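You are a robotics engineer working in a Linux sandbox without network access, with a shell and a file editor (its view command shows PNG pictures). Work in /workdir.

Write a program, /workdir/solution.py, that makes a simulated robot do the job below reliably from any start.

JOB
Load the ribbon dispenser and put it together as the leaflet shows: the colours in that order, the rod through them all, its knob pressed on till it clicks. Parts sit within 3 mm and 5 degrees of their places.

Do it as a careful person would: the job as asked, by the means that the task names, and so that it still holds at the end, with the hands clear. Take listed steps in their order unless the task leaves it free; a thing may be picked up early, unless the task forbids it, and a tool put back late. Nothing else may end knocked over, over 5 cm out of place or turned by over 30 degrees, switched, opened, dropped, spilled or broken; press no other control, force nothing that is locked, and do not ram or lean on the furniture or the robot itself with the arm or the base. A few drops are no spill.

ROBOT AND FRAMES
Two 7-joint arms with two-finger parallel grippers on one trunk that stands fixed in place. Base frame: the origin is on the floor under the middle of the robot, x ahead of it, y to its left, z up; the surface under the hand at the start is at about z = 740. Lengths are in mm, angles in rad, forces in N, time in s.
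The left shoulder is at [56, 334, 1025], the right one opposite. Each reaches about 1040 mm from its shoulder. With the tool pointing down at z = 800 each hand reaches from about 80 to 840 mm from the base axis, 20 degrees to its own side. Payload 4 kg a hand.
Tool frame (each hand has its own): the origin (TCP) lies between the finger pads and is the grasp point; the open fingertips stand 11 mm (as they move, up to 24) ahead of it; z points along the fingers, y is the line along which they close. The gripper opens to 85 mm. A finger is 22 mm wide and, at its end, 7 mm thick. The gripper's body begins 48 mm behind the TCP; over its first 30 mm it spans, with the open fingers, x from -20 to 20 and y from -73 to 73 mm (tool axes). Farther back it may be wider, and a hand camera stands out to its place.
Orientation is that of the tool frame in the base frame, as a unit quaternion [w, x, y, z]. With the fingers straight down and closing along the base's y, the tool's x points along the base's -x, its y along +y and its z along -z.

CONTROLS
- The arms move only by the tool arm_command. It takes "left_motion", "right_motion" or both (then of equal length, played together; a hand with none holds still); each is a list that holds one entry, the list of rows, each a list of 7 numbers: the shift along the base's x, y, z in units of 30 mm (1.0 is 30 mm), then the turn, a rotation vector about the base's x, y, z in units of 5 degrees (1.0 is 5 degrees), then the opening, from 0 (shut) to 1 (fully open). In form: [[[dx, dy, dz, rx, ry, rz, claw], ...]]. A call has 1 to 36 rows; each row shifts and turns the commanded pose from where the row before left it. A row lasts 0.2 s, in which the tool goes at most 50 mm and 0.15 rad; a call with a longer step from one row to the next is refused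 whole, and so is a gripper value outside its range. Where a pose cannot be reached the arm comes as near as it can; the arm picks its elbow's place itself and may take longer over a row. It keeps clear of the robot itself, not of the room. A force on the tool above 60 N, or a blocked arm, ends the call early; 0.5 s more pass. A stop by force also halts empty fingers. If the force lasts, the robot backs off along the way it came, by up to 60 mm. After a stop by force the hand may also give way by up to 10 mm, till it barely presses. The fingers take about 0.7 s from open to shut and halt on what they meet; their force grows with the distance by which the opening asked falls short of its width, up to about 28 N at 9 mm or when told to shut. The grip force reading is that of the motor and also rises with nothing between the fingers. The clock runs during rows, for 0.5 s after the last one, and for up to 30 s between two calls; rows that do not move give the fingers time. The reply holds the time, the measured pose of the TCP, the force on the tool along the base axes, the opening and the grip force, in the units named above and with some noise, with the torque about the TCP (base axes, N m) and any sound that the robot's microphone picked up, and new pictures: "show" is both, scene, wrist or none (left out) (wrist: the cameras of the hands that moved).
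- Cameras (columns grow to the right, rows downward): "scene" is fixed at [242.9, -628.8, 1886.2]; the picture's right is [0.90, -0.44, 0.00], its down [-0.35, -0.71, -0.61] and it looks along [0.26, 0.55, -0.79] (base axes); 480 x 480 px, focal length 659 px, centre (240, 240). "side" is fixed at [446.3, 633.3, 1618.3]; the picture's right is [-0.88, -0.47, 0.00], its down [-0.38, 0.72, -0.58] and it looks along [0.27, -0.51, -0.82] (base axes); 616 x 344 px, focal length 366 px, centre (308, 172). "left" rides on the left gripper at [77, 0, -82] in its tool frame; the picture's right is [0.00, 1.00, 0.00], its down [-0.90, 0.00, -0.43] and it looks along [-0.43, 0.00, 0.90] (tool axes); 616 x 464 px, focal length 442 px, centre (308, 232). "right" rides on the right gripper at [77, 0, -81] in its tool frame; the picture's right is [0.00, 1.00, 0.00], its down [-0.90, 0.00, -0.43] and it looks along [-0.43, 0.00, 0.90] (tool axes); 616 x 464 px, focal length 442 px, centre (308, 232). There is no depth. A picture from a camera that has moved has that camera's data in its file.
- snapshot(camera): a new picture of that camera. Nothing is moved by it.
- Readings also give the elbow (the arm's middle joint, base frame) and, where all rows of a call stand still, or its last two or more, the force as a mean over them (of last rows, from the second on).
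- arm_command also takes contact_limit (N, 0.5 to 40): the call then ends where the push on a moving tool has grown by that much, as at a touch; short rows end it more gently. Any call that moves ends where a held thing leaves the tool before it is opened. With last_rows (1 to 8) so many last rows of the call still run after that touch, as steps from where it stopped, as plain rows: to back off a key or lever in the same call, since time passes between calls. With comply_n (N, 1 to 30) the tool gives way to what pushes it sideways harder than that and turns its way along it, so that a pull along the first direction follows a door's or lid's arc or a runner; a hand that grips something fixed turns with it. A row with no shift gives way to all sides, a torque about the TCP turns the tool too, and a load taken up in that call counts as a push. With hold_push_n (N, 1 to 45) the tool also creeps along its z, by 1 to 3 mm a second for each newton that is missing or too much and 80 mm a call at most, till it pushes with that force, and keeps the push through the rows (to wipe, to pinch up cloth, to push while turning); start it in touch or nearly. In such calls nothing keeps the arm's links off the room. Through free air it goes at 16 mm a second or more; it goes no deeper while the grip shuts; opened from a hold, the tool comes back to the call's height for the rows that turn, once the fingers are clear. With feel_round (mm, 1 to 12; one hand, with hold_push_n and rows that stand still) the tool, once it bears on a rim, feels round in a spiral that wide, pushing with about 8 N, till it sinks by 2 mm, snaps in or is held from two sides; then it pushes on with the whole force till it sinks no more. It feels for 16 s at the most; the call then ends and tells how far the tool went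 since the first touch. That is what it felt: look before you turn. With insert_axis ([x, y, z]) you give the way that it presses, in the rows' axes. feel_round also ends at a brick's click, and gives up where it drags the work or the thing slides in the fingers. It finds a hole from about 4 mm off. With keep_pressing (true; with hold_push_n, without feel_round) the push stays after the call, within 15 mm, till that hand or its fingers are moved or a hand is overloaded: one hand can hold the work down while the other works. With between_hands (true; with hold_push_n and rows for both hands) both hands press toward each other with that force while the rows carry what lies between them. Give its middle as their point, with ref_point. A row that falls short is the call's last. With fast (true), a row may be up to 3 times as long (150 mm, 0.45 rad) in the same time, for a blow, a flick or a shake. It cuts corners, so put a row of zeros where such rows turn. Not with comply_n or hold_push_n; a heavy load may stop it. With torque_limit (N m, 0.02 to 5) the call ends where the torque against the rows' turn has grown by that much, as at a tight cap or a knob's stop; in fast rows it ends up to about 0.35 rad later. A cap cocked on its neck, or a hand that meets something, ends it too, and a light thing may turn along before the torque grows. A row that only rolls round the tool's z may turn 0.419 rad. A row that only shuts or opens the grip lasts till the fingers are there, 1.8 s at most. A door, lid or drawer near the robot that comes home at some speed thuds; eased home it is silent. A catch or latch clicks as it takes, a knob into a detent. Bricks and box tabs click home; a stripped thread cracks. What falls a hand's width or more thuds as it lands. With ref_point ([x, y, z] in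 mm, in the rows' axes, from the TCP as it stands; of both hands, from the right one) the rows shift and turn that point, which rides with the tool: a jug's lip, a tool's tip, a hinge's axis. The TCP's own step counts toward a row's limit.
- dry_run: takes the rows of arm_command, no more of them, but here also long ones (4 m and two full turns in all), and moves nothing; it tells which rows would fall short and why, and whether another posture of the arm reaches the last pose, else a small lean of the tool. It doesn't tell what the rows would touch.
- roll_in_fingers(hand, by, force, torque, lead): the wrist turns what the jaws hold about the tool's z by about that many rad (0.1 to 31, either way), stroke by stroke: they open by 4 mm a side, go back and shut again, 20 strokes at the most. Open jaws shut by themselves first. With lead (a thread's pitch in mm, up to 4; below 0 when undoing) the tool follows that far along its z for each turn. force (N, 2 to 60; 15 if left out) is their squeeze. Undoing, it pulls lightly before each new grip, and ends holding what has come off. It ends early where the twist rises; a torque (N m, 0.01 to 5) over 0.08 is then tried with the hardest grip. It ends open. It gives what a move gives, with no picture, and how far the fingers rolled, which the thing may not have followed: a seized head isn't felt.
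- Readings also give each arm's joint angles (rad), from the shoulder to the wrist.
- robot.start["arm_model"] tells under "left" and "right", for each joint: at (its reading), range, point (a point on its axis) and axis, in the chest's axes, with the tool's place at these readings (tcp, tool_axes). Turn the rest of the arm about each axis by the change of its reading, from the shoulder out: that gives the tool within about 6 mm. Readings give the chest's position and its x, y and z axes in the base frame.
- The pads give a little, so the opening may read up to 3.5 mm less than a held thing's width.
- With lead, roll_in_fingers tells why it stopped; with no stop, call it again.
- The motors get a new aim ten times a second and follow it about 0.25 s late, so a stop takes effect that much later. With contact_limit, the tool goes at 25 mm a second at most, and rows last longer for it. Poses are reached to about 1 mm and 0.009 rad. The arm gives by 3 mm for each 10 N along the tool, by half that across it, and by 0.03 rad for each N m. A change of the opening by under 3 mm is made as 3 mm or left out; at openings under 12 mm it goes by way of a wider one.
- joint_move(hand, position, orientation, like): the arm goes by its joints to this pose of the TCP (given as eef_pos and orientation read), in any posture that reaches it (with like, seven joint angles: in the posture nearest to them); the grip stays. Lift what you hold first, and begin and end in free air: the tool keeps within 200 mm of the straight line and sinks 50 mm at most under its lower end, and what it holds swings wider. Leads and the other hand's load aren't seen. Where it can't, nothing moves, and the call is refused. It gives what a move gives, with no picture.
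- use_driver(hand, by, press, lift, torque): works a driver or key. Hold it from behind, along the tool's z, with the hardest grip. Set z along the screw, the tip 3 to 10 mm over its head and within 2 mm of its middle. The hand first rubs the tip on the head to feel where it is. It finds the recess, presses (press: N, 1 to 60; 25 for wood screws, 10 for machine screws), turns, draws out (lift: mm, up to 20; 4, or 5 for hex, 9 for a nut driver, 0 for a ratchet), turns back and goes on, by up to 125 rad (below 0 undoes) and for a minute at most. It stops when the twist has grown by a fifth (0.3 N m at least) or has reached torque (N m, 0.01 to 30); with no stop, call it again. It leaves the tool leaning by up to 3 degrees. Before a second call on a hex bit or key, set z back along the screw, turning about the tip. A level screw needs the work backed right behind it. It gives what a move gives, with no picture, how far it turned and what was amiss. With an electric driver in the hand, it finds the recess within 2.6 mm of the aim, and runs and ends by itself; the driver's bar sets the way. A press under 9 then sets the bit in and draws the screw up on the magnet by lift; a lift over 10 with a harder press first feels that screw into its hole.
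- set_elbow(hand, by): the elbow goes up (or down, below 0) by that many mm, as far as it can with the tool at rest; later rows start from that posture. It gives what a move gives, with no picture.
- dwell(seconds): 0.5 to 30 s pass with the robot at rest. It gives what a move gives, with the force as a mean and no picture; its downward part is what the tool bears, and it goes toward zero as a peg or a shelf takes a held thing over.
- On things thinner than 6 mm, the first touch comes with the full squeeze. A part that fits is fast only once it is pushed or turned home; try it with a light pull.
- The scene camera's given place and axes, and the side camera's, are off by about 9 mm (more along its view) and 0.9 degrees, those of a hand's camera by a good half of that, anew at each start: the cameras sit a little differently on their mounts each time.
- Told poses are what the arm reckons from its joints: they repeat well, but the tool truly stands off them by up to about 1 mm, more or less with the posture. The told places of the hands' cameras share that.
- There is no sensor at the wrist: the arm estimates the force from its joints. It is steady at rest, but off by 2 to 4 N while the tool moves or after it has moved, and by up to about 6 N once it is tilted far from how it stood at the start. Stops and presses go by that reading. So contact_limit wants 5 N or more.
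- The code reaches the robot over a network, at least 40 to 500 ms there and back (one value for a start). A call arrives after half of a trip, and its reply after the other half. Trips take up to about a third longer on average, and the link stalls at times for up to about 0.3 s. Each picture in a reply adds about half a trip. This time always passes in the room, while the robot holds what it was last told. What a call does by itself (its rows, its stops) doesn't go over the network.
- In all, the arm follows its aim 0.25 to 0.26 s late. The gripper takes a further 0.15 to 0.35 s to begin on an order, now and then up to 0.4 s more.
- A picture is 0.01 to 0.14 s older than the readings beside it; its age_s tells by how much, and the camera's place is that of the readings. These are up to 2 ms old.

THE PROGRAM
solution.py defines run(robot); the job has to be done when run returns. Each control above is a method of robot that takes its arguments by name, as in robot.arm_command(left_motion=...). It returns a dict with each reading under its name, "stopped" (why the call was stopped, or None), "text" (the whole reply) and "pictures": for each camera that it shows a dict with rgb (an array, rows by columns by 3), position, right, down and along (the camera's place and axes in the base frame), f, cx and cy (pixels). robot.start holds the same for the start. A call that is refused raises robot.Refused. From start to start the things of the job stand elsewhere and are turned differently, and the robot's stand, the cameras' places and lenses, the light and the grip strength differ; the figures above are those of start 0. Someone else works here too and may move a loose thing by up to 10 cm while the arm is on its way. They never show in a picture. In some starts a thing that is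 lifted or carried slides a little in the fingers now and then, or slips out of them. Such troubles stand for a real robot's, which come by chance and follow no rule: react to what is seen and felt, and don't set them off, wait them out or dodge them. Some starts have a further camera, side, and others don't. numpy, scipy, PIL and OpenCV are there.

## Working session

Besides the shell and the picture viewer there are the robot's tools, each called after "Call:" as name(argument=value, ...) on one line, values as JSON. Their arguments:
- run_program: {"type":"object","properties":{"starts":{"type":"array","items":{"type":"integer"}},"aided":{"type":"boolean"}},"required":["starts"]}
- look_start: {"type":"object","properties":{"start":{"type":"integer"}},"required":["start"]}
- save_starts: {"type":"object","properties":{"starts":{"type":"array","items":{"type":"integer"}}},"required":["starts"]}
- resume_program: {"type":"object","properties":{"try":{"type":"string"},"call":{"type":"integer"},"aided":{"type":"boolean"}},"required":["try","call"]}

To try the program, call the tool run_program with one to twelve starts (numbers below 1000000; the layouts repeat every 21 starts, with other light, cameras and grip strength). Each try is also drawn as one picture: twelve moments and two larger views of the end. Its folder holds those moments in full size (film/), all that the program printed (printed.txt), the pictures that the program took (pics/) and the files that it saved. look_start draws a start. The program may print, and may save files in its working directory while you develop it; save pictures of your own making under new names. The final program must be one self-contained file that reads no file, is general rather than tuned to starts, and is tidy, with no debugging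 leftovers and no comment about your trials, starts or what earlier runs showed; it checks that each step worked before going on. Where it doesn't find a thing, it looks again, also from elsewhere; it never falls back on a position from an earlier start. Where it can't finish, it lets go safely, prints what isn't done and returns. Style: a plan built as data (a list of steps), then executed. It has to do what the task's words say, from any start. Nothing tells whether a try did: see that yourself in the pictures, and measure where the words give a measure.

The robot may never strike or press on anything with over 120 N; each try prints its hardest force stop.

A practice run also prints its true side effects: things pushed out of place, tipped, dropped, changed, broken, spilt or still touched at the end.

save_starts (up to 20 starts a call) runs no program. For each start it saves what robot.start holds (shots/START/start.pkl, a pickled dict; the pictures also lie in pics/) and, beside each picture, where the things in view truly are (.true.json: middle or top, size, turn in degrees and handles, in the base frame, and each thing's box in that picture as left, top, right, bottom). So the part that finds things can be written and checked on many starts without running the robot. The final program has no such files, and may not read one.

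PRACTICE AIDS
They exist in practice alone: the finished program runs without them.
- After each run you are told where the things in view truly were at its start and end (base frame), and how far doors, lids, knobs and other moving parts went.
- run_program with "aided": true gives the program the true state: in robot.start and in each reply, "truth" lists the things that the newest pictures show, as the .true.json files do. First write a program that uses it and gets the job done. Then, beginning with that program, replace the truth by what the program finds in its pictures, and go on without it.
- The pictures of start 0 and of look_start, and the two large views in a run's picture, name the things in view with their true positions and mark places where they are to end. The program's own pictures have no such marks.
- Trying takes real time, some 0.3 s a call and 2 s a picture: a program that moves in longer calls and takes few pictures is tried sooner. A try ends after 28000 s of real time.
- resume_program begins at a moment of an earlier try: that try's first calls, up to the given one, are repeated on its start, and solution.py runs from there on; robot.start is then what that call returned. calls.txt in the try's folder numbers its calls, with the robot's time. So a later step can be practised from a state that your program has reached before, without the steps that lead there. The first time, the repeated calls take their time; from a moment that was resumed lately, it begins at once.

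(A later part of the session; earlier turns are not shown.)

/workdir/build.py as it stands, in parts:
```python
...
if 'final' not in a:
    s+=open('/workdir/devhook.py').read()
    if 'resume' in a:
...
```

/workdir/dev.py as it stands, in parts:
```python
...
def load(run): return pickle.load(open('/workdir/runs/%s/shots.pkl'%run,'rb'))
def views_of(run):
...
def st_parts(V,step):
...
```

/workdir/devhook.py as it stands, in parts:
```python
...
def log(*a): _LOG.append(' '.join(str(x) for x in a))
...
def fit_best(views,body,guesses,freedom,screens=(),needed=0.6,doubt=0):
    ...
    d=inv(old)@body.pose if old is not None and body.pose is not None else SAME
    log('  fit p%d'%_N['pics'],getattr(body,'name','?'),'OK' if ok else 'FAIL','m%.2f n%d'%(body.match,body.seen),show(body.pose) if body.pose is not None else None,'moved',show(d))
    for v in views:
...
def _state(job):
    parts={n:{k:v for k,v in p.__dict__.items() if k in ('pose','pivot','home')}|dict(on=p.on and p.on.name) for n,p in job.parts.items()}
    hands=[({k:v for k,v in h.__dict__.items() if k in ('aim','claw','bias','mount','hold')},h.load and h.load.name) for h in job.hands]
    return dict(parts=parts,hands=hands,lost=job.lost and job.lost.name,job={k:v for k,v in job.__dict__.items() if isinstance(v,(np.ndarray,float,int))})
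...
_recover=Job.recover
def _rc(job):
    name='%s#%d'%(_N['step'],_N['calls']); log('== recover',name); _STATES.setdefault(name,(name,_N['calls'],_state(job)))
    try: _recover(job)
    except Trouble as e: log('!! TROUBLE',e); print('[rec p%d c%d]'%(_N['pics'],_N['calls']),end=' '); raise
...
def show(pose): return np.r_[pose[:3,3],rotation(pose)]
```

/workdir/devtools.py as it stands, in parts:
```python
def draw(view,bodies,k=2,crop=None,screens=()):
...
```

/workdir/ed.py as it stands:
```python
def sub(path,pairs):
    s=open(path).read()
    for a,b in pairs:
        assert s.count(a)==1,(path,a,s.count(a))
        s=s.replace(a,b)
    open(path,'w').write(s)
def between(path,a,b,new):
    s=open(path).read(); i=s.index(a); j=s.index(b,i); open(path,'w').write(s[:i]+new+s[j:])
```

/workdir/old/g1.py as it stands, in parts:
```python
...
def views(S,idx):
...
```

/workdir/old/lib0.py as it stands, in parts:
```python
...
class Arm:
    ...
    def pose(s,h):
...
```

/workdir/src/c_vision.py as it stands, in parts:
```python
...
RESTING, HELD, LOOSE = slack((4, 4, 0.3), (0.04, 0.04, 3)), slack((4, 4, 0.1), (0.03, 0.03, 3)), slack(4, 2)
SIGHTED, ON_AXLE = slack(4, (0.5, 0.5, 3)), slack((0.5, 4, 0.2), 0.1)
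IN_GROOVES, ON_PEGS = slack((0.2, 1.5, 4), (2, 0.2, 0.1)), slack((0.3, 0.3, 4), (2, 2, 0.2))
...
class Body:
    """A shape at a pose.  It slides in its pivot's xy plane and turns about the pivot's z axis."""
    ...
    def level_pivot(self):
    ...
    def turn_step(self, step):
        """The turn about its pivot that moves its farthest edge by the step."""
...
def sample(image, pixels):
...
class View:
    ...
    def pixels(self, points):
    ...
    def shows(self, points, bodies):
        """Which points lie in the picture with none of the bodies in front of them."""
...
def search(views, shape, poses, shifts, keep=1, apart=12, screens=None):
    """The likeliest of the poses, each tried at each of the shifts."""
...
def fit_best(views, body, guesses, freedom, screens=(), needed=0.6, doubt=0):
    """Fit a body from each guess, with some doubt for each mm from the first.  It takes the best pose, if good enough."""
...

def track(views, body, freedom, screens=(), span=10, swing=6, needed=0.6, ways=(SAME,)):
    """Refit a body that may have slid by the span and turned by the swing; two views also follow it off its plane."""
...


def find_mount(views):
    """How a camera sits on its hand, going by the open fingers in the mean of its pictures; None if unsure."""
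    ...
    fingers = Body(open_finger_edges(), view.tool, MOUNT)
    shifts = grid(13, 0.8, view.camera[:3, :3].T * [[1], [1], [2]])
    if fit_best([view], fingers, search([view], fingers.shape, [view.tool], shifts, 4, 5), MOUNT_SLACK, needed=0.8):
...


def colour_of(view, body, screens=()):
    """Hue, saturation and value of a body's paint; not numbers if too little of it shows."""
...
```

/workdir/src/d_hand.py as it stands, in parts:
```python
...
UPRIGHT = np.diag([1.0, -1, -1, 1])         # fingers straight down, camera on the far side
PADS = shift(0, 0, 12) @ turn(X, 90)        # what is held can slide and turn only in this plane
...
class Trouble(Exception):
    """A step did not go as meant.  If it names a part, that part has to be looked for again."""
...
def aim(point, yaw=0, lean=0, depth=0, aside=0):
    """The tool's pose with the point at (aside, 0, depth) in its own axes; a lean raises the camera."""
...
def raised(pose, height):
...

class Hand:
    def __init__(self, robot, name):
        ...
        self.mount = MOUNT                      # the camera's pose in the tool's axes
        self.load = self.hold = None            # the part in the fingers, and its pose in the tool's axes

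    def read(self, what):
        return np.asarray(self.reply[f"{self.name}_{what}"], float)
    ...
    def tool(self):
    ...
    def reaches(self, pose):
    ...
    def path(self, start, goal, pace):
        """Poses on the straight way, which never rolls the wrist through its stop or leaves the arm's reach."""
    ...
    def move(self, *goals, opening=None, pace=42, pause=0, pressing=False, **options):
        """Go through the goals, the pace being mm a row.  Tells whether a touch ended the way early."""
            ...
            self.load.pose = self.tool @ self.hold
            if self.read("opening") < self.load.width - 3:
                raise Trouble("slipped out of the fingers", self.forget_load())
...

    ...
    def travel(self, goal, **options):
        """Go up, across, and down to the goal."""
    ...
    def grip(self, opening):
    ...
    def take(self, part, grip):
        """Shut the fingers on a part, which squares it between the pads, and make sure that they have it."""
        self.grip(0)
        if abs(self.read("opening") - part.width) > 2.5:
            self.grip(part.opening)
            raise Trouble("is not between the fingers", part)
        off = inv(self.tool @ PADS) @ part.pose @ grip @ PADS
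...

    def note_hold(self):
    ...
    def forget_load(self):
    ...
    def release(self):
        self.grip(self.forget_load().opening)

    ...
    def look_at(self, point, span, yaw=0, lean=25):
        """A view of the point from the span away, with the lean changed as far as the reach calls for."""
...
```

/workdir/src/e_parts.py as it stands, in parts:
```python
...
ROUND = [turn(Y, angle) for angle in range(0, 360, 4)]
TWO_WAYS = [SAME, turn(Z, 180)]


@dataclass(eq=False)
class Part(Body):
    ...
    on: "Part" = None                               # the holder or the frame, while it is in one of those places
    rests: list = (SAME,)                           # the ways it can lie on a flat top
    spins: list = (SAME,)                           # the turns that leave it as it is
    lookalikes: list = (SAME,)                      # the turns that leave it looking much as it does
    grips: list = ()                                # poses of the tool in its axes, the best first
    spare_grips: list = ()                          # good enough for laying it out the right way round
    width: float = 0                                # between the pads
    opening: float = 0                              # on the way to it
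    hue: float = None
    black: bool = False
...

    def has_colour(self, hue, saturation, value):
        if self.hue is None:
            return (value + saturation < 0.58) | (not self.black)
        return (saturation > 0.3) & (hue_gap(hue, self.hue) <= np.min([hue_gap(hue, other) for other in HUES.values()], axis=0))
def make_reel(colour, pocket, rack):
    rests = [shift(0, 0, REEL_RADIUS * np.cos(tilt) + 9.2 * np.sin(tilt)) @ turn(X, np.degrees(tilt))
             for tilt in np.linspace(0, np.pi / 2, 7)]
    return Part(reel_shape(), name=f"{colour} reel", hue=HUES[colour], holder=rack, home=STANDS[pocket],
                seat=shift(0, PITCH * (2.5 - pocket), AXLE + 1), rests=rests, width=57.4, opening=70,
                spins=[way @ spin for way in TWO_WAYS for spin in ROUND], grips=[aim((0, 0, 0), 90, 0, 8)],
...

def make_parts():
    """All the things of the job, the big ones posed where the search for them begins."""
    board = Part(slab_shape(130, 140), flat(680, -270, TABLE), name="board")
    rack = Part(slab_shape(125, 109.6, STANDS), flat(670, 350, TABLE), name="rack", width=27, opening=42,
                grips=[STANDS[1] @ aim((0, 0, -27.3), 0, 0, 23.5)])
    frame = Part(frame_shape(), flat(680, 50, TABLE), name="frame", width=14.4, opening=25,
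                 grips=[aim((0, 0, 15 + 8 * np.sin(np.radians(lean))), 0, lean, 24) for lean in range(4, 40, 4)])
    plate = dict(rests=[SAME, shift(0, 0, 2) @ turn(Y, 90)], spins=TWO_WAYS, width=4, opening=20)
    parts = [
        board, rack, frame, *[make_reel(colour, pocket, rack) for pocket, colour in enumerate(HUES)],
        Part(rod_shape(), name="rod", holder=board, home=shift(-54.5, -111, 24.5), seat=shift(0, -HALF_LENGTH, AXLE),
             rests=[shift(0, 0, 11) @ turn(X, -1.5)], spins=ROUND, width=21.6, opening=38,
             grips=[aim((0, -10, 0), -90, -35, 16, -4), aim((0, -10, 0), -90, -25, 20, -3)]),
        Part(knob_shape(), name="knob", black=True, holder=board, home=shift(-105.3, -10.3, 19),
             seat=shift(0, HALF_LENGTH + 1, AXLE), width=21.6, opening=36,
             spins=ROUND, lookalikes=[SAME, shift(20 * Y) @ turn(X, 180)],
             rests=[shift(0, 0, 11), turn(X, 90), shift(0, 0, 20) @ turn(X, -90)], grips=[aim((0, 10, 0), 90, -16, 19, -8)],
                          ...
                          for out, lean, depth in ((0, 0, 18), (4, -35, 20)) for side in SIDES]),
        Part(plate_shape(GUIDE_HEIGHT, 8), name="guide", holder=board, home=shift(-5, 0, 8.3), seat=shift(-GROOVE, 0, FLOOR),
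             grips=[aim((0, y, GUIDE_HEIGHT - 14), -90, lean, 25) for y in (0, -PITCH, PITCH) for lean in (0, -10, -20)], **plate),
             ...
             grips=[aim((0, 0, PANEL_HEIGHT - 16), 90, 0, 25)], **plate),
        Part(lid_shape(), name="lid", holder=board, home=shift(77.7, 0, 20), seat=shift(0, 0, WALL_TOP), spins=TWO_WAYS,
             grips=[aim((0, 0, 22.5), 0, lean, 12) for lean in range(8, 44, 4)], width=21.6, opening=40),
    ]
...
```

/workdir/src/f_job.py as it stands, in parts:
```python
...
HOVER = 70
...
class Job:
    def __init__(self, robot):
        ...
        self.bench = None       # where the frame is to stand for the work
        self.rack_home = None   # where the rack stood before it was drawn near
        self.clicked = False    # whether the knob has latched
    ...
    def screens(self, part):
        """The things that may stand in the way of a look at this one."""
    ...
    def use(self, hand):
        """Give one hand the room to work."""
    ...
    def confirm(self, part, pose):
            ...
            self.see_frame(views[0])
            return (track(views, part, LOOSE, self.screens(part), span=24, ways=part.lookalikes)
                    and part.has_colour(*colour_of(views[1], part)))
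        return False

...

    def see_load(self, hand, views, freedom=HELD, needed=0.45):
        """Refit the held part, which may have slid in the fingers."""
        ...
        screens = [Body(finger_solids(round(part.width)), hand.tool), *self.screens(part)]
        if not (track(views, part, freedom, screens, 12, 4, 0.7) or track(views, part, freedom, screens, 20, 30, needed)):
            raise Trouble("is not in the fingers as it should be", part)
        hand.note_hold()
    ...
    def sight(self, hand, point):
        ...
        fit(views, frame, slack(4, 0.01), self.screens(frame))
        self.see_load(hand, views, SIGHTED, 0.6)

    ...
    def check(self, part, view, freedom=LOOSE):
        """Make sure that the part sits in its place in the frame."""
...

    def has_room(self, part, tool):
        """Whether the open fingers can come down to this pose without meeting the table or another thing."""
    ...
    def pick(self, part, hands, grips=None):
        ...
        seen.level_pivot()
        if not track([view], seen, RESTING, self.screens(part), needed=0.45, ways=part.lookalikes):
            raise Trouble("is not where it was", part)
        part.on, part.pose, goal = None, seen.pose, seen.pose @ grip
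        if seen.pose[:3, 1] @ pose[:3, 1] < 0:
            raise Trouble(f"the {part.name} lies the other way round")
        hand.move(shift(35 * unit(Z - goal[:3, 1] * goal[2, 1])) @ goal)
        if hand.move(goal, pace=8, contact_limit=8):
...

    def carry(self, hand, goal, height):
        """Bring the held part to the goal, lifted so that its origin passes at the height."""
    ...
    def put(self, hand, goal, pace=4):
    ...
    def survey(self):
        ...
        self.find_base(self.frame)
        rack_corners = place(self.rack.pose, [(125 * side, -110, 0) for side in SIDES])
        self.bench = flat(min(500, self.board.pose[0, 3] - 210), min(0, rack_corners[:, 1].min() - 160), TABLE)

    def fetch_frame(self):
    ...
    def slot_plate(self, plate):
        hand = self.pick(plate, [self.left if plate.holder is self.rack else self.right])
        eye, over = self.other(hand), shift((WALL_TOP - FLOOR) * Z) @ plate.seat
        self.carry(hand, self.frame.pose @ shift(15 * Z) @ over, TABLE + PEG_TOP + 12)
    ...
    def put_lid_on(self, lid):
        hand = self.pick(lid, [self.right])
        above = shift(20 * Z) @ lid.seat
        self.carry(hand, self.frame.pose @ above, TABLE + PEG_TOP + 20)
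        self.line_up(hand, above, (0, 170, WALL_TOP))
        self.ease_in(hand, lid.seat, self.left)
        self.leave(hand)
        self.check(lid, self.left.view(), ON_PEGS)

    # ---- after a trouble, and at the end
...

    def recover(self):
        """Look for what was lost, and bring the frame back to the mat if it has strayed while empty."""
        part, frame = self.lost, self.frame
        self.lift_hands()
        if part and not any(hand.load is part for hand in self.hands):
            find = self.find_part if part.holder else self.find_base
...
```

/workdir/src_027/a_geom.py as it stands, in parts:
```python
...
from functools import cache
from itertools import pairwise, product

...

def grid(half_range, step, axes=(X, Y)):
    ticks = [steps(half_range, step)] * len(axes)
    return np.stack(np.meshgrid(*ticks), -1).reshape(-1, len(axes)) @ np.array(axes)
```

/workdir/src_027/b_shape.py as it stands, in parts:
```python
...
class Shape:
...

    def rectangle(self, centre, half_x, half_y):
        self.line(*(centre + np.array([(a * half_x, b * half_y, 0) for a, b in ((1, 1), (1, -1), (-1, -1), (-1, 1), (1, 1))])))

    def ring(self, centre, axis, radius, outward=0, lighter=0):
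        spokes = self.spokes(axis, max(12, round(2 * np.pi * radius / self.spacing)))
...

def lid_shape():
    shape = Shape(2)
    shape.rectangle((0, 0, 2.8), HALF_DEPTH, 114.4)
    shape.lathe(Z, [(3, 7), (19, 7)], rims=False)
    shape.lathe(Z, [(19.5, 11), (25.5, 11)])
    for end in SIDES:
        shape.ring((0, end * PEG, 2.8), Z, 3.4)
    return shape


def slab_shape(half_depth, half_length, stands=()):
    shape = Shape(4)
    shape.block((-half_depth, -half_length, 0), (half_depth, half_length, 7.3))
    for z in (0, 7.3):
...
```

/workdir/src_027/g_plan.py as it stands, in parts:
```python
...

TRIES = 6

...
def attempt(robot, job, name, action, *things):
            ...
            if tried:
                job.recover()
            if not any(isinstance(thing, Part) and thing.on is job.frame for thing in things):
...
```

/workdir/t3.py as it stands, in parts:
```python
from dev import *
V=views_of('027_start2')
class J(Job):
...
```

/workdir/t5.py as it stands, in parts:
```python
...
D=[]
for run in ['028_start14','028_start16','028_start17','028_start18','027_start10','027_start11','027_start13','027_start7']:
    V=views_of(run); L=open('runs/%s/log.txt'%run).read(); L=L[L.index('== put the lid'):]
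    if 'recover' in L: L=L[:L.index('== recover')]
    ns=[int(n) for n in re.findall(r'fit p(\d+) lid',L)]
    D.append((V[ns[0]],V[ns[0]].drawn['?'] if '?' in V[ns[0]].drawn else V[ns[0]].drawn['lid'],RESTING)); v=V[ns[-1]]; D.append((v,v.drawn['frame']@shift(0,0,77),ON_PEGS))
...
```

View /workdir/v/a.png

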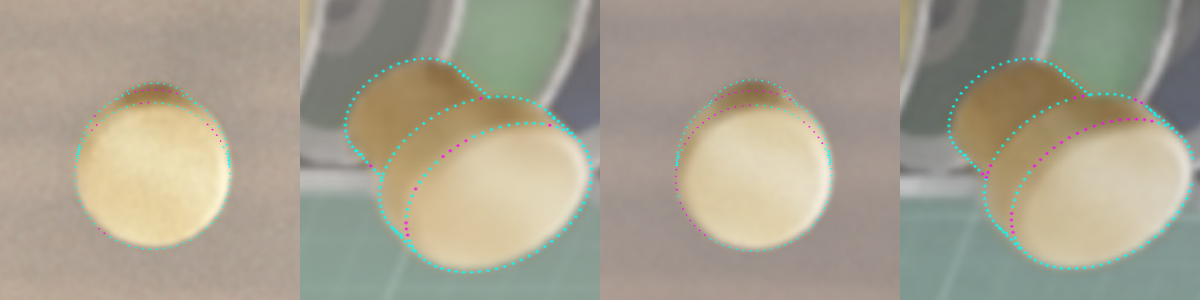

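```bash
cd /workdir && python - <<'E'
from ed import *
between('src/a_geom.py','def grid(','    return np.stack(np.meshgrid','''def grid(half_range, step, rise=0):
''')
sub('src/a_geom.py',[("    return np.stack(np.meshgrid(*ticks), -1).reshape(-1, len(axes)) @ np.array(axes)","    return np.array(list(product(steps(half_range, step), steps(half_range, step), steps(rise, step))), float)")])
between('src/b_shape.py','    def rectangle','    def ring','''    def rectangle(self, centre, half_x, half_y, inward=0):
        for side, (across, along) in product(SIDES, permutations((half_x * X, half_y * Y))):
            self.line(centre + side * across - along, centre + side * across + along, lighter=-inward * side * unit(across))

''')
sub('src/a_geom.py',[('pairwise, product','pairwise, permutations, product')])
between('src/b_shape.py','def lid_shape','def slab_shape','''def lid_shape():
    """The sheet is clear and its rim looks like the frame's, so the handle gets the most points."""
    shape = Shape(3)
    shape.rectangle((0, 0, 2.8), HALF_DEPTH, 114.4, inward=1)
    for end in SIDES:
        shape.ring((0, end * PEG, 2.8), Z, 3.4, outward=1)
    shape.spacing = 1
    shape.lathe(Z, [(3, 7.8), (19, 7.8)])
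    shape.lathe(Z, [(19, 11), (25.5, 11)])
    return shape


''')
between('src/c_vision.py','def track(','def find_mount','''def track(views, body, freedom, screens=(), span=10, swing=6, rise=0, ways=(SAME,), needed=0.6):
    """Refit a body that may have slid by the span, turned by the swing or in one of the ways, and left its plane by the rise."""
    view, pivot = views[0], body.pose @ body.pivot
    step = 3.5 * distance(pivot, view.camera) / view.f
    poses = [about(pivot, turn(Z, angle)) @ body.pose @ way for angle, way in product(steps(swing, body.turn_step(step)), ways)]
    guesses = search(views, body.shape, poses, grid(span, step, rise) @ pivot[:3, :3].T, min(len(ways) + 1, 8), 4 * step, screens)
    return fit_best(views, body, [body.pose, *guesses], freedom, screens, needed, 0.1 / max(span, 10))


''')
sub('src/c_vision.py',[("grid(13, 0.8, view.camera[:3, :3].T * [[1], [1], [2]])","grid(13, 0.8, 13) * [1, 1, 2] @ view.camera[:3, :3].T")])
sub('src/e_parts.py',[
('''    grips: list = ()  ''','''    twists: list = (SAME,)                          # the turns that it can make by rolling between the pads
    grips: list = ()  '''),
("lookalikes=[SAME, shift(20 * Y) @ turn(X, 180)],","lookalikes=[about(shift(10 * Y), spin @ turn(X, tilt)) for spin in ROUND[::4] for tilt in range(0, 181, 15)],"),
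("range(8, 44, 4)], width=21.6, opening=40),","range(8, 44, 4)], width=21.6, opening=40,\n             twists=[turn(Z, angle) for angle in steps(24, 2)]),"),
])
sub('src/f_job.py',[
('''        if not track([view], seen, RESTING, self.screens(part), needed=0.45, ways=part.lookalikes):''','''        if not track([view], seen, RESTING, self.screens(part), needed=0.45):'''),
('''        if seen.pose[:3, 1] @ pose[:3, 1] < 0:
            raise Trouble(f"the {part.name} lies the other way round")
''',''),
('''            return (track(views, part, LOOSE, self.screens(part), span=24, ways=part.lookalikes)
                    and part.has_colour(*colour_of(views[1], part)))
''','''            screens = self.screens(part)
            return (track(views, part, LOOSE, screens, span=24, rise=24, needed=0.3)
                    and track(views, part, LOOSE, screens, span=7, swing=0, rise=7, ways=part.lookalikes)
                    and part.has_colour(*colour_of(views[1], part)))
'''),
('''        if not (track(views, part, freedom, screens, 12, 4, 0.7) or track(views, part, freedom, screens, 20, 30, needed)):
''','''        if not any(track(views, part, freedom, screens, span, swing, 5 * (len(views) - 1), part.twists, match)
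                   for span, swing, match in ((12, 4, 0.7), (20, 30, needed))):
'''),
])
E
cat > t4.py <<'E'
from dev import *
import re
K=make_parts()['knob']
for run,n in (('028_start15',37),('028_start15',42),('028_start15',49),('028_start15',52),('028_start12',35),('028_start12',37),('027_start2',38),('027_start2',41),('027_start2',47),('027_start2',51),('027_start2',55)):
    V=views_of(run); views=[V[n-1],V[n]]; K.pose=V[n].drawn['knob']; K.level_pivot(); old=K.pose; t=time.time()
    a=track(views,K,LOOSE,(),span=24,rise=24,needed=.3); m=K.match
    b=track(views,K,LOOSE,(),span=7,swing=0,rise=7,ways=K.lookalikes)
    print(run,n,'%.2f -> %.2f'%(m,K.match),'mid',place(K.pose,10*Y).round(),'axis',K.pose[:3,1],'was',old[:3,1],colour_of(views[1],K)[1:],'%.1fs'%(time.time()-t))
L=make_parts()['lid']
for run in ['028_start9','028_start14','028_start16','028_start17','028_start18','027_start10','027_start2','027_start13']:
    V=views_of(run); T=open('runs/%s/log.txt'%run).read(); T=T[T.index('== put the lid'):]
    n=[int(n) for n in re.findall(r'fit p(\d+) lid',T)][1]; views=[V[n-1],V[n]]; fr=V[n-1].drawn['frame']
    pos=[float(x) for x in re.findall(r'r n\d+ .*?@ \[(.*?)\]',T[:T.index('fit p%d'%n)])[-1].split(',')]
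    L.pose=flat(pos[0]+3.6,pos[1],pos[2]-33,heading(fr)); tool=L.pose@aim((0,0,22.5),0,8,12); L.pivot=inv(L.pose)@tool@PADS; old=L.pose; t=time.time()
    ok=track(views,L,SIGHTED,[Body(finger_solids(22),tool)],12,4,5,L.twists,.7)
    print(run,ok,'%.2f n%d'%(L.match,L.seen),show(inv(old)@L.pose),'%.1fs'%(time.time()-t))
E
python t4.py
```

```text
028_start15 37 0.66 -> 0.88 mid [395. 105. 751.] axis [-0.08  1.   -0.01] was [-1.   -0.09 -0.02] [0.13 0.22] 1.3s
028_start15 42 0.69 -> 0.85 mid [395. 105. 750.] axis [-0.08  1.    0.02] was [1.   0.07 0.05] [0.12 0.24] 1.5s
028_start15 49 0.82 -> 0.87 mid [481. -56. 785.] axis [ 0.01  1.   -0.01] was [-0.05 -1.   -0.01] [0.34 0.61] 1.8s
028_start15 52 0.94 -> 0.94 mid [479. 140. 749.] axis [-0.02  0.   -1.  ] was [-0.02 -0.   -1.  ] [0.09 0.29] 1.6s
028_start12 35 0.86 -> 0.86 mid [ 425. -312.  752.] axis [ 0.34  0.94 -0.02] was [ 0.34  0.94 -0.01] [0.11 0.5 ] 1.6s
028_start12 37 0.64 -> 0.88 mid [ 425. -312.  752.] axis [ 0.34  0.94 -0.03] was [-0.94  0.34  0.01] [0.13 0.5 ] 1.5s
027_start2 38 0.51 -> 0.91 mid [386. -95. 751.] axis [0.1  1.   0.02] was [-0.03 -0.01  1.  ] [0.14 0.28] 1.2s
027_start2 41 0.65 -> 0.91 mid [386. -95. 751.] axis [0.1  0.99 0.03] was [-0.11 -0.99 -0.04] [0.1 0.3] 1.2s
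027_start2 47 0.70 -> 0.79 mid [528. 119. 767.] axis [-0.    1.    0.05] was [ 0.01 -1.   -0.03] [0.28 0.39] 1.7s
027_start2 51 0.91 -> 0.91 mid [529. 119. 783.] axis [-0.    1.    0.01] was [-0.    1.    0.01] [0.29 0.34] 1.7s
027_start2 55 0.89 -> 0.89 mid [497. 145. 749.] axis [-0.02  0.02  1.  ] was [-0.    0.01  1.  ] [0.05 0.25] 1.3s
028_start9 True 0.80 n264 [-1.48 -0.75 -0.45 -0.43 -2.15 -3.89] 0.9s
028_start14 True 0.71 n238 [-0.82 -1.3   0.89 -0.07  2.74  0.06] 0.8s
028_start16 True 0.82 n256 [-2.96 -0.73 -0.11 -0.03  0.63 -0.2 ] 1.0s
028_start17 True 0.71 n222 [-1.33 -0.54 -1.24 -0.11  1.71 -0.02] 0.9s
028_start18 False 0.68 n248 [0. 0. 0. 0. 0. 0.] 0.8s
027_start10 True 0.77 n235 [ 1.39 -0.36  1.86  0.16  0.22  0.06] 0.8s
027_start2 True 0.75 n232 [ 1.53 -0.85  2.82  0.11  2.18  0.21] 0.9s
027_start13 True 0.72 n236 [-3.17 -0.77 -5.29  0.27  2.   -0.  ] 0.9s
```

```bash
cd /workdir && python - <<'E'
from ed import *
sub('src/e_parts.py',[("(value + saturation < 0.58) | (not self.black)","((saturation < 0.24) & (value < 0.62)) | (not self.black)")])
E
cat > t5.py <<'E'
from dev import *
import re
L=make_parts()['lid']; ims=[]
for run in ['028_start18','027_start13']:
    V=views_of(run); T=open('runs/%s/log.txt'%run).read(); T=T[T.index('== put the lid'):]
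    n=[int(n) for n in re.findall(r'fit p(\d+) lid',T)][1]; views=[V[n-1],V[n]]; fr=V[n-1].drawn['frame']
    pos=[float(x) for x in re.findall(r'r n\d+ .*?@ \[(.*?)\]',T[:T.index('fit p%d'%n)])[-1].split(',')]
    L.pose=flat(pos[0]+3.6,pos[1],pos[2]-33,heading(fr)); tool=L.pose@aim((0,0,22.5),0,8,12); L.pivot=inv(L.pose)@tool@PADS; old=L.pose; t=time.time()
    S=[Body(finger_solids(22),tool)]; track(views,L,SIGHTED,S,12,4,5,L.twists,0); print(show(L.pose),show(V[n].drawn['lid']))
    ims.append(np.hstack([draw(v,[L],2.5,(370,90,616,290),S) for v in views]))
cv2.imwrite('v/a.png',np.vstack(ims))
E
python t5.py
```

```text
[503.01  -5.17 837.02  -0.04   2.9   -0.61] [501.3   -4.55 837.55  -0.12  -0.76  -0.53]
[450.12  -8.26 832.31   0.27   2.    -0.23] [450.    -7.07 837.05   0.15  -0.06  -0.1 ]
```

View /workdir/v/a.png

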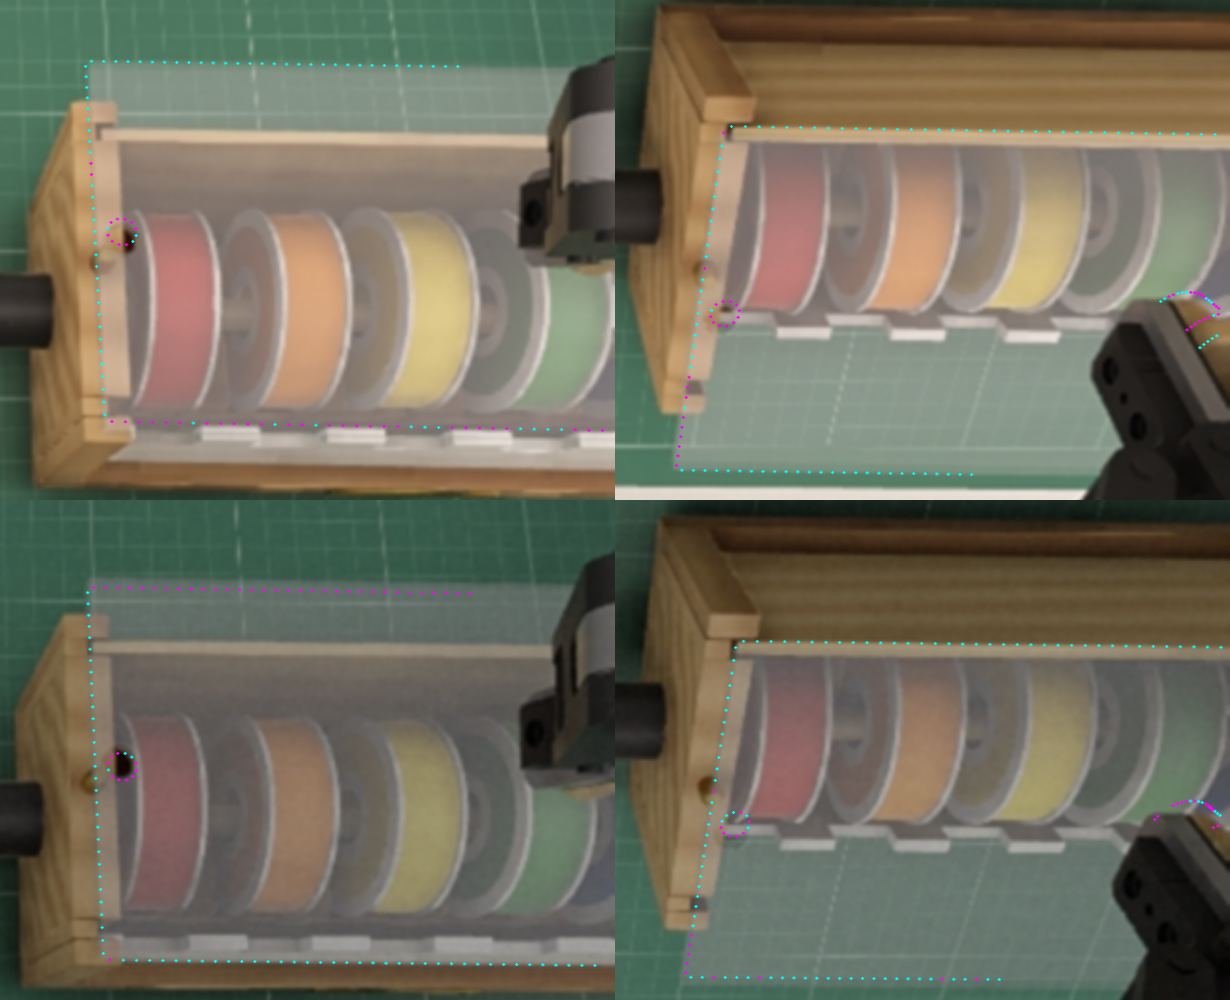

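```bash
cd /workdir && cat > t5.py <<'E'
from dev import *
import re
ims=[]
for run in ['028_start12','028_start16','028_start17','028_start18','028_start15','027_start13']:
    V=views_of(run); P=st_parts(V,'red reel')
    # top-down mosaic from the survey and frame views
    xs=np.arange(1000,200,-3.); ys=np.arange(650,-650,-3.); G=np.stack([*np.meshgrid(xs,ys,indexing='ij'),np.full((len(xs),len(ys)),740.)],-1)
    out=np.zeros((*G.shape[:2],3),np.float32); best=np.full(G.shape[:2],1e9)
    T=open('runs/%s/log.txt'%run).read(); ns=[int(n) for n in re.findall(r'view p(\d+)',T)]
    for n in ns[:9]+ns[-8:]:
        v=V[n]
        if v.camera[2,3]<980: continue
        px=v.pixels(G); ok=v.shows(G.reshape(-1,3),v.fingers).reshape(G.shape[:2])&(px[...,1]<400); d=np.linalg.norm(px-v.centre,axis=2)+n*20
        m=ok&(d<best); out[m]=sample(v.image,px)[m]; best[m]=d[m]
    im=out[...,::-1].astype('uint8').copy()
    for x in (300,400): cv2.line(im,(0,int((1000-x)/3)),(30,int((1000-x)/3)),(0,0,255),1)
    cv2.putText(im,'%s b%d'%(run[4:],P['board'].pose[0,3]),(5,15),0,.5,(0,0,255),1); ims.append(im)
cv2.imwrite('v/a.png',np.vstack([np.hstack(ims[:3]),np.hstack(ims[3:])]))
E
python t5.py
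```

```text
(no output)
```

View /workdir/v/a.png

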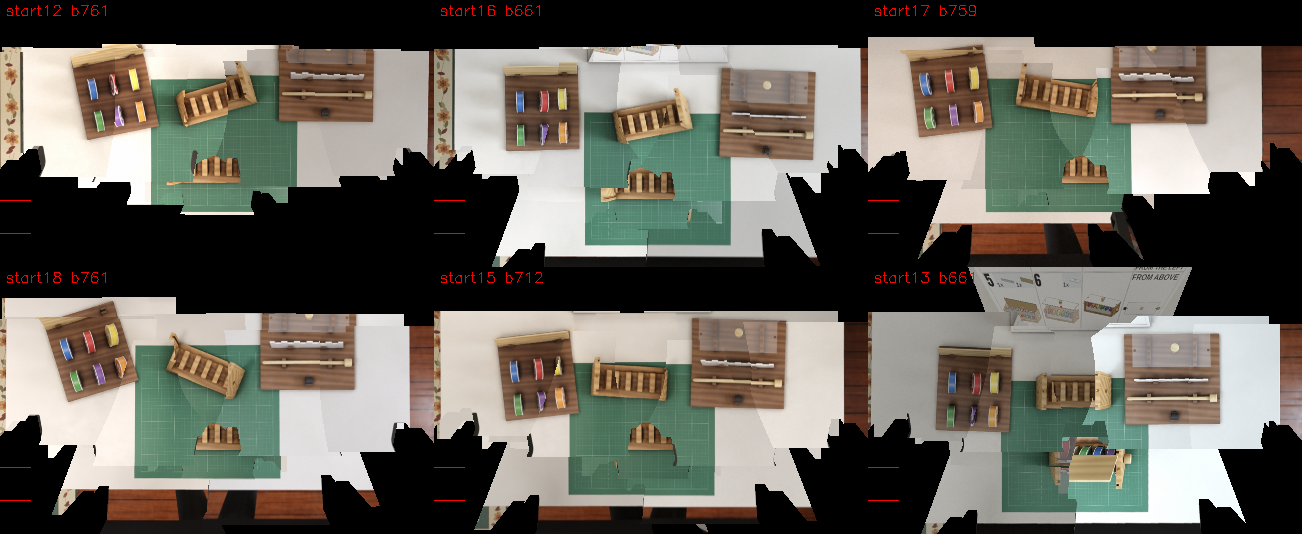

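```bash
cd /workdir && python - <<'E'
from ed import *
sub('src/d_hand.py',[
("        self.load = self.hold = None            # the part in the fingers, and its pose in the tool's axes\n",
 "        self.load = self.hold = None            # the part in the fingers, and its pose in the tool's axes\n        self.width = 0                          # of that part between the pads\n"),
("self.load.width - 3","self.width - 3"),
('''        self.grip(0)
        if abs(self.read("opening") - part.width) > 2.5:
            self.grip(part.opening)
''','''        self.width = part.width(grip)
        self.grip(0)
        if abs(self.read("opening") - self.width) > 2.5:
            self.grip(self.width + part.margin)
'''),
("self.grip(self.forget_load().opening)","self.grip(self.width + self.forget_load().margin)"),
])
between('src/e_parts.py','    width: float = 0','    hue: float','''    widths: tuple = 0                               # between the pads, as they close along its x, y or z
    margin: float = 16                              # how much wider they open on the way to it
''')
sub('src/e_parts.py',[
('''    def has_colour(''','''    def width(self, grip):
        return np.broadcast_to(self.widths, 3)[abs(grip[:3, 1]).argmax()]

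    def has_colour('''),
("width=57.4, opening=70","widths=57.4, margin=12.6"),
("width=27, opening=42","widths=27"),("width=14.4, opening=25","widths=14.4, margin=10.6"),
("width=21.6, opening=38","widths=21.6"),("width=21.6, opening=36","widths=21.6, margin=14.4"),
("width=21.6, opening=40","widths=21.6, margin=18.4"),
('''    plate = dict(rests=[SAME, shift(0, 0, 2) @ turn(Y, 90)], spins=TWO_WAYS, width=4, opening=20)
''',''),
('''def make_parts():''','''def make_plate(height, notch, grips, **places):
    """Its spare grips go by the edges, the first for the left hand and the second for the right."""
    face = shift(0, 0, height / 2) @ turn(Y, 90)
    rests = [shift(0, 0, 2 * np.sin(np.radians(tilt))) @ turn(Y, tilt) for tilt in (0, 90, 65, 40, 20)]
    return Part(plate_shape(height, notch), rests=rests, spins=TWO_WAYS, widths=(4, 0, height), grips=grips,
                spare_grips=[face @ aim((0, -2 * PITCH * side, -2.7), -90 * side, 0, fingertip(height)) for side in SIDES],
                **places)


def make_parts():'''),
])
between('src/e_parts.py','        Part(plate_shape(GUIDE','        Part(lid_shape()','''        make_plate(GUIDE_HEIGHT, 8, name="guide", holder=board, home=shift(-5, 0, 8.3), seat=shift(-GROOVE, 0, FLOOR),
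                   grips=[aim((0, y, GUIDE_HEIGHT - 14), -90, lean, 25) for y in (0, -PITCH, PITCH) for lean in (0, -10, -20)]),
        make_plate(PANEL_HEIGHT, 0, name="panel", holder=rack, home=shift(99.3, 0, 8), seat=shift(GROOVE, 0, FLOOR),
                   grips=[aim((0, 0, PANEL_HEIGHT - 16), 90, 0, 25)]),
''')
E
grep -n 'width\|opening' src/f_job.py | cut -c1-150; python - <<'E'
import pickle
s=pickle.load(open('/workdir/shots/0/start.pkl','rb')) if __import__('os').path.exists('/workdir/shots/0/start.pkl') else None
print([j['range'] for j in s['arm_model']['left']['joints']] if s and 'joints' in s['arm_model']['left'] else s and s['arm_model']['left'].keys())
E
```

```text
123:        screens = [Body(finger_solids(round(part.width)), hand.tool), *self.screens(part)]
161:        corners, above = place(tool, finger_solids(part.opening).corners), tool[:3, 3] + 2000 * Z
189:        self.use(hand).travel(shift(HOVER * Z) @ pose @ grip, opening=part.opening)
220:        hand.move(opening=part.width + 4, pause=5, pressing=True)
285:        hand.travel(shift(20 * hand.side * self.frame.pose[:3, 1]) @ goal, opening=0)
432:        hand.move(opening=12, pause=5, pressing=True)
dict_keys(['at', 'range', 'point', 'axis', 'slides', 'tcp', 'tool_axes'])
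```

```bash
cd /workdir && cat > stats.py <<'E'
import sys,glob,re,collections,numpy as np
S=collections.defaultdict(list)
for pre in sys.argv[1:]:
  for d in glob.glob('/workdir/runs/%s*'%pre):
    T=open(d+'/log.txt').read(); blocks=re.split(r'\n== ',T); bad=set(b.split(' (')[0] for b in blocks if 'TROUBLE' in b)
    for b in blocks:
        step=b.split(' (')[0]
        if step in bad or step.startswith('recover'): continue
        step=re.sub(r'load the \w+','load',step); k=collections.Counter()
        fits=re.findall(r'  fit p(\d+) (.*?) (OK|FAIL) m([\d.]+)',b)
        for p,name,ok,m in fits:
            if ok=='FAIL': continue
            name=name.split()[-1]; k[name]+=1; last=[f for f in fits if f[1].split()[-1]==name][-1][0]==p
            S[step,name,'first' if k[name]==1 else 'last' if last else 'mid'].append(float(m))
for k,v in S.items(): print(*k,len(v),'min %.2f p10 %.2f med %.2f'%(min(v),np.percentile(v,10),np.median(v))) if min(v)<0.78 else 0
E
python stats.py 027 028
```

```text
load reel frame first 102 min 0.71 p10 0.79 med 0.85
load reel reel last 102 min 0.74 p10 0.79 med 0.84
thread the rod frame first 17 min 0.65 p10 0.77 med 0.84
lay the knob on the mat knob first 16 min 0.75 p10 0.80 med 0.91
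press the knob on knob first 15 min 0.75 p10 0.81 med 0.86
press the knob on knob mid 15 min 0.77 p10 0.83 med 0.88
press the knob on knob last 15 min 0.70 p10 0.72 med 0.85
slot in the guide guide first 14 min 0.73 p10 0.90 med 0.96
slot in the guide frame first 14 min 0.70 p10 0.74 med 0.82
slot in the guide frame mid 15 min 0.75 p10 0.78 med 0.86
slot in the guide frame last 14 min 0.74 p10 0.77 med 0.84
slot in the back panel panel first 14 min 0.63 p10 0.65 med 0.99
slot in the back panel panel mid 32 min 0.72 p10 0.78 med 0.86
slot in the back panel frame last 14 min 0.74 p10 0.77 med 0.86
put the lid on frame first 12 min 0.69 p10 0.69 med 0.74
put the lid on lid mid 32 min 0.60 p10 0.72 med 0.92
put the lid on frame mid 20 min 0.61 p10 0.69 med 0.87
put the lid on lid last 12 min 0.65 p10 0.83 med 0.92
```

```bash
cd /workdir && python - <<'E'
from ed import *
sub('src/e_parts.py',[
("TWO_WAYS = [SAME, turn(Z, 180)]\n","TWO_WAYS = [SAME, turn(Z, 180)]\nMIRROR = np.diag([1, -1, 1, 1])\n"),
("    widths: tuple = 0  ","    handed: bool = False                            # whether the right hand's grips are their mirror images\n    widths: tuple = 0  "),
("for tilt in np.linspace(0, np.pi / 2, 7)]","for tilt in np.radians((0, 90, 75, 60, 45, 30, 15))]"),
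("# the ways it can lie on a flat top","# the ways it can lie: as it does in the frame, flat, propped up"),
])
between('src/e_parts.py','def make_plate','def make_parts','''def make_plate(height, notch, grips, **places):
    """Its spare grips go by the edges, near one end."""
    face = shift(0, 0, height / 2) @ turn(Y, 90)
    rests = [shift(0, 0, 2 * np.sin(np.radians(tilt))) @ turn(Y, -tilt) for tilt in (0, 90, 60, 30)]
    return Part(plate_shape(height, notch), rests=rests, spins=TWO_WAYS, widths=(4, 0, height), handed=True, grips=grips,
                spare_grips=[face @ aim((0, -2 * PITCH * side, -2.7), -90 * side, 0, fingertip(height)) for side in SIDES],
                **places)


''')
sub('src/e_parts.py',[("GUIDE_HEIGHT - 14), -90, lean, 25) for y in (0, -PITCH, PITCH)","GUIDE_HEIGHT - 14), 90, lean, 25) for y in (0, PITCH, -PITCH)")])
between('src/f_job.py','    def has_room','    def carry','''    def has_room(self, part, tool, opening):
        """Whether the open fingers can come down to this pose without meeting the table or another thing."""
        corners, above = place(tool, finger_solids(opening).corners), tool[:3, 3] + 2000 * Z
        return corners[:, 2].min() > TABLE and not any(
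            other.shape.hides(place(inv(other.pose), corners), place(inv(other.pose), above)).any()
            for other in self.screens(part))

    def choose_grip(self, part, hands, grips):
        """The best hand, pose of the part and grip that come from above and are within reach; None if there is none."""
        poses = sorted((part.pose @ spin for spin in part.spins), key=lambda pose: -round(pose[2, 2], 3))
        choices = []
        for pose, grip, hand in product(poses, grips, hands):
            if part.handed and hand is self.right:
                grip = MIRROR @ grip @ MIRROR
            tool = pose @ grip
            from_above = tool[2, 0] > -0.66 and tool[2, 2] < -0.5
            if from_above and not hand.load and hand.reaches(tool) and hand.reaches(backed(tool, HOVER)):
                choices.append((hand, pose, grip))
                if self.has_room(part, tool, part.width(grip) + part.margin):
                    return choices[-1]
        return choices[0] if choices else None

    def pick(self, part, hands, grips=None):
        """Look at the part from just above, grip it and give the hand that has it."""
        for hand in hands:
            if hand.load is part:
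                return hand
        choice = self.choose_grip(part, hands, grips or part.grips)
        if not choice:
            raise Trouble("cannot be gripped where it lies", part)
        hand, pose, grip = choice
        if self.other(hand).load is not part:
            self.use(hand)
        hand.travel(backed(pose @ grip, HOVER), opening=part.width(grip) + part.margin)
        view, seen = hand.view(), Body(part.shape, pose)
        seen.level_pivot()
        if not track([view], seen, RESTING, self.screens(part), needed=0.45):
            raise Trouble("is not where it was", part)
        part.on, part.pose, goal = None, seen.pose, seen.pose @ grip
        hand.move(backed(goal, 35))
        if hand.move(goal, pace=8, contact_limit=8):
            raise Trouble("is not free to be gripped", part)
        hand.take(part, grip)
        return hand

    def lay_out(self, part):
        """Lay a reel or the knob on the mat, turned so that the left hand can take it as it needs to."""
        hand = self.pick(part, self.hands[::-1], part.spare_grips)
        self.lay_down(hand)
        if not track([hand.view()], part, RESTING, span=25):
            raise Trouble("is not on the mat", part)

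    def pick_round(self, part):
        """Take a reel or the knob in the left hand, by way of the mat if it lies wrong for that."""
        if self.right.load is part or not (self.left.load is part or self.choose_grip(part, [self.left], part.grips)):
            self.lay_out(part)
        return self.pick(part, [self.left])

    def pick_plate(self, plate):
        """Take a plate by its faces.  If it lies flat, one hand lifts it by its edges and tilts it to the other."""
        hands = self.hands if plate.holder is self.rack else self.hands[::-1]
        hand = self.pick(plate, hands, plate.spare_grips if abs(plate.pose[2, 0]) > 0.7 else plate.grips)
        if hand.width == plate.widths[0]:
            return hand
        if hand.hold[1, 2] * hand.side < 0:
            self.lay_down(hand)
            hand = self.pick(plate, hands, plate.spare_grips[:1])
        tilted = shift(self.spare[0, 3] + 90, 0, TABLE + 150) @ turn(X, -45 * hand.side) @ UPRIGHT
        self.carry(self.use(hand), tilted @ hand.hold, TABLE + 110)
        taker = self.pick(plate, [self.other(hand)])
        hand.release()
        hand.move(hand.aim @ shift(-HOVER * Z))
        taker.note_hold()
        return self.use(taker)

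    def lay_down(self, hand):
        """Set the held part on the free spot of the mat, and ease the fingers off it."""
        part = hand.load
        rest = min(part.rests[:2], key=lambda rest: (rest @ inv(hand.hold))[2, 2])
        goal = self.spare @ shift(place(rest, part.shape.middle()) * [-1, -1, 0]) @ rest
        self.carry(hand, shift(12 * Z) @ goal, goal[2, 3] + 100)
        self.put(hand, shift(-1.5 * Z) @ goal)
        hand.move(opening=hand.width + 4, pause=5, pressing=True)
        self.leave(hand)
        part.pose = goal
        part.level_pivot()

''')
sub('src/d_hand.py',[('class Hand:','''def backed(pose, way):
    """The tool's pose, drawn upward by the way without leaving the plane between its pads."""
    return shift(way * unit(Z - pose[:3, 1] * pose[2, 1])) @ pose


class Hand:''')])
sub('src/f_job.py',[
("finger_solids(round(part.width))","finger_solids(round(hand.width))"),
("freedom=HELD, needed=0.45):","freedom=HELD):"),("(20, 30, needed)","(20, 30, 0.55)"),("self.see_load(hand, views, SIGHTED, 0.6)","self.see_load(hand, views, SIGHTED)"),
("        hand = self.pick(plate, [self.left if plate.holder is self.rack else self.right])\n","        hand = self.pick_plate(plate)\n"),
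("        self.rack_home = None ","        self.spare = None       # a free spot behind it\n        self.rack_home = None "),
('''        rack_corners = place(self.rack.pose, [(125 * side, -110, 0) for side in SIDES])
        self.bench = flat(min(500, self.board.pose[0, 3] - 210), min(0, rack_corners[:, 1].min() - 160), TABLE)
''','''        rack_side = place(self.rack.pose, self.rack.shape.corners)[:, 1].min()
        board_side = place(self.board.pose, self.board.shape.corners)[:, 1].max()
        self.bench = flat(min(500, self.board.pose[0, 3] - 210), min(0, rack_side - 160), TABLE)
        self.spare = flat(self.bench[0, 3] + 110, min(40, (rack_side + board_side) / 2), TABLE)
'''),
('''        above = shift(20 * Z) @ lid.seat
        self.carry(hand, self.frame.pose @ above, TABLE + PEG_TOP + 20)
        self.line_up(hand, above, (0, 170, WALL_TOP))
        self.ease_in(hand, lid.seat, self.left)
        self.leave(hand)
        self.check(lid, self.left.view(), ON_PEGS)
''','''        above = shift(55 * Z) @ lid.seat
        self.carry(hand, self.frame.pose @ above, TABLE + PEG_TOP + 20)
        self.line_up(hand, above, (0, 170, WALL_TOP + 25))
        hand.move(shift(-35 * Z) @ hand.aim, pace=10)
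        self.ease_in(hand, lid.seat, self.left)
        self.leave(hand)
        self.check(lid, self.use(self.left).look_at(place(self.frame.pose, (0, 50, WALL_TOP)), 290, 0, -8), ON_PEGS)
'''),
('''    def recover(self):
        """Look for what was lost, and bring the frame back to the mat if it has strayed while empty."""
        part, frame = self.lost, self.frame
        self.lift_hands()
''','''    def recover(self, let_go):
        """Look for what was lost, and bring the frame back to the mat if it has strayed while empty."""
        part, frame = self.lost, self.frame
        self.lift_hands()
        for hand in self.hands:
            if let_go and part and hand.load is part:
                self.lay_down(self.use(hand))
'''),
])
sub('src/g_plan.py',[("job.recover()","job.recover(let_go=tried % 2 == 0)"),("TRIES = 6","TRIES = 8")])
sub('devhook.py',[("def _rc(job):","def _rc(job,let_go):"),("try: _recover(job)","try: _recover(job,let_go)"),("('aim','claw','bias','mount','hold')","('aim','claw','bias','mount','hold','width')")])
open('devhook.py','a').write('''
# forced drops for practice: DROPS={start-independent list}
DROPS=[]
_carry=Job.carry
def _c(job,hand,goal,height):
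    part=hand.load
    for d in DROPS:
        if d[0] in part.name:
            d[2]-=1
            if d[2]>=0: continue
            DROPS.remove(d); share=d[1]
            back,pose=inv(hand.hold),part.pose
            poses=[hand.aim,*hand.path(hand.aim,raised(pose,height)@back,15)]; n=len(poses)
            poses+=hand.path(poses[-1],raised(goal,height)@back,30)
            k=int(n*(1+share)) if share<0 else n+int(share*(len(poses)-n-1))
            rows=[np.r_[(b-a)[:3,3]/30,rotation(b@inv(a))/5,0 if i<k-2 else min(1,(hand.width+12)/85)].tolist() for i,(a,b) in enumerate(pairwise(poses[:k+2]))]
            hand.reply=hand.robot.arm_command(**{hand.name+'_motion':[rows[:36]]},show='none'); hand.aim=hand.tool; part.pose=hand.tool@hand.hold
            log('FORCED DROP',part.name,share); hand.claw=0
            raise Trouble('was dropped on purpose at %.2f'%share,hand.forget_load())
    return _carry(job,hand,goal,height)
Job.carry=_c
''')
open('x.py','w').write("DROPS=[['guide',0.6,0],['panel',0.55,0]]\n")
E
python build.py extra x.py
```

```text
1502 lines
```

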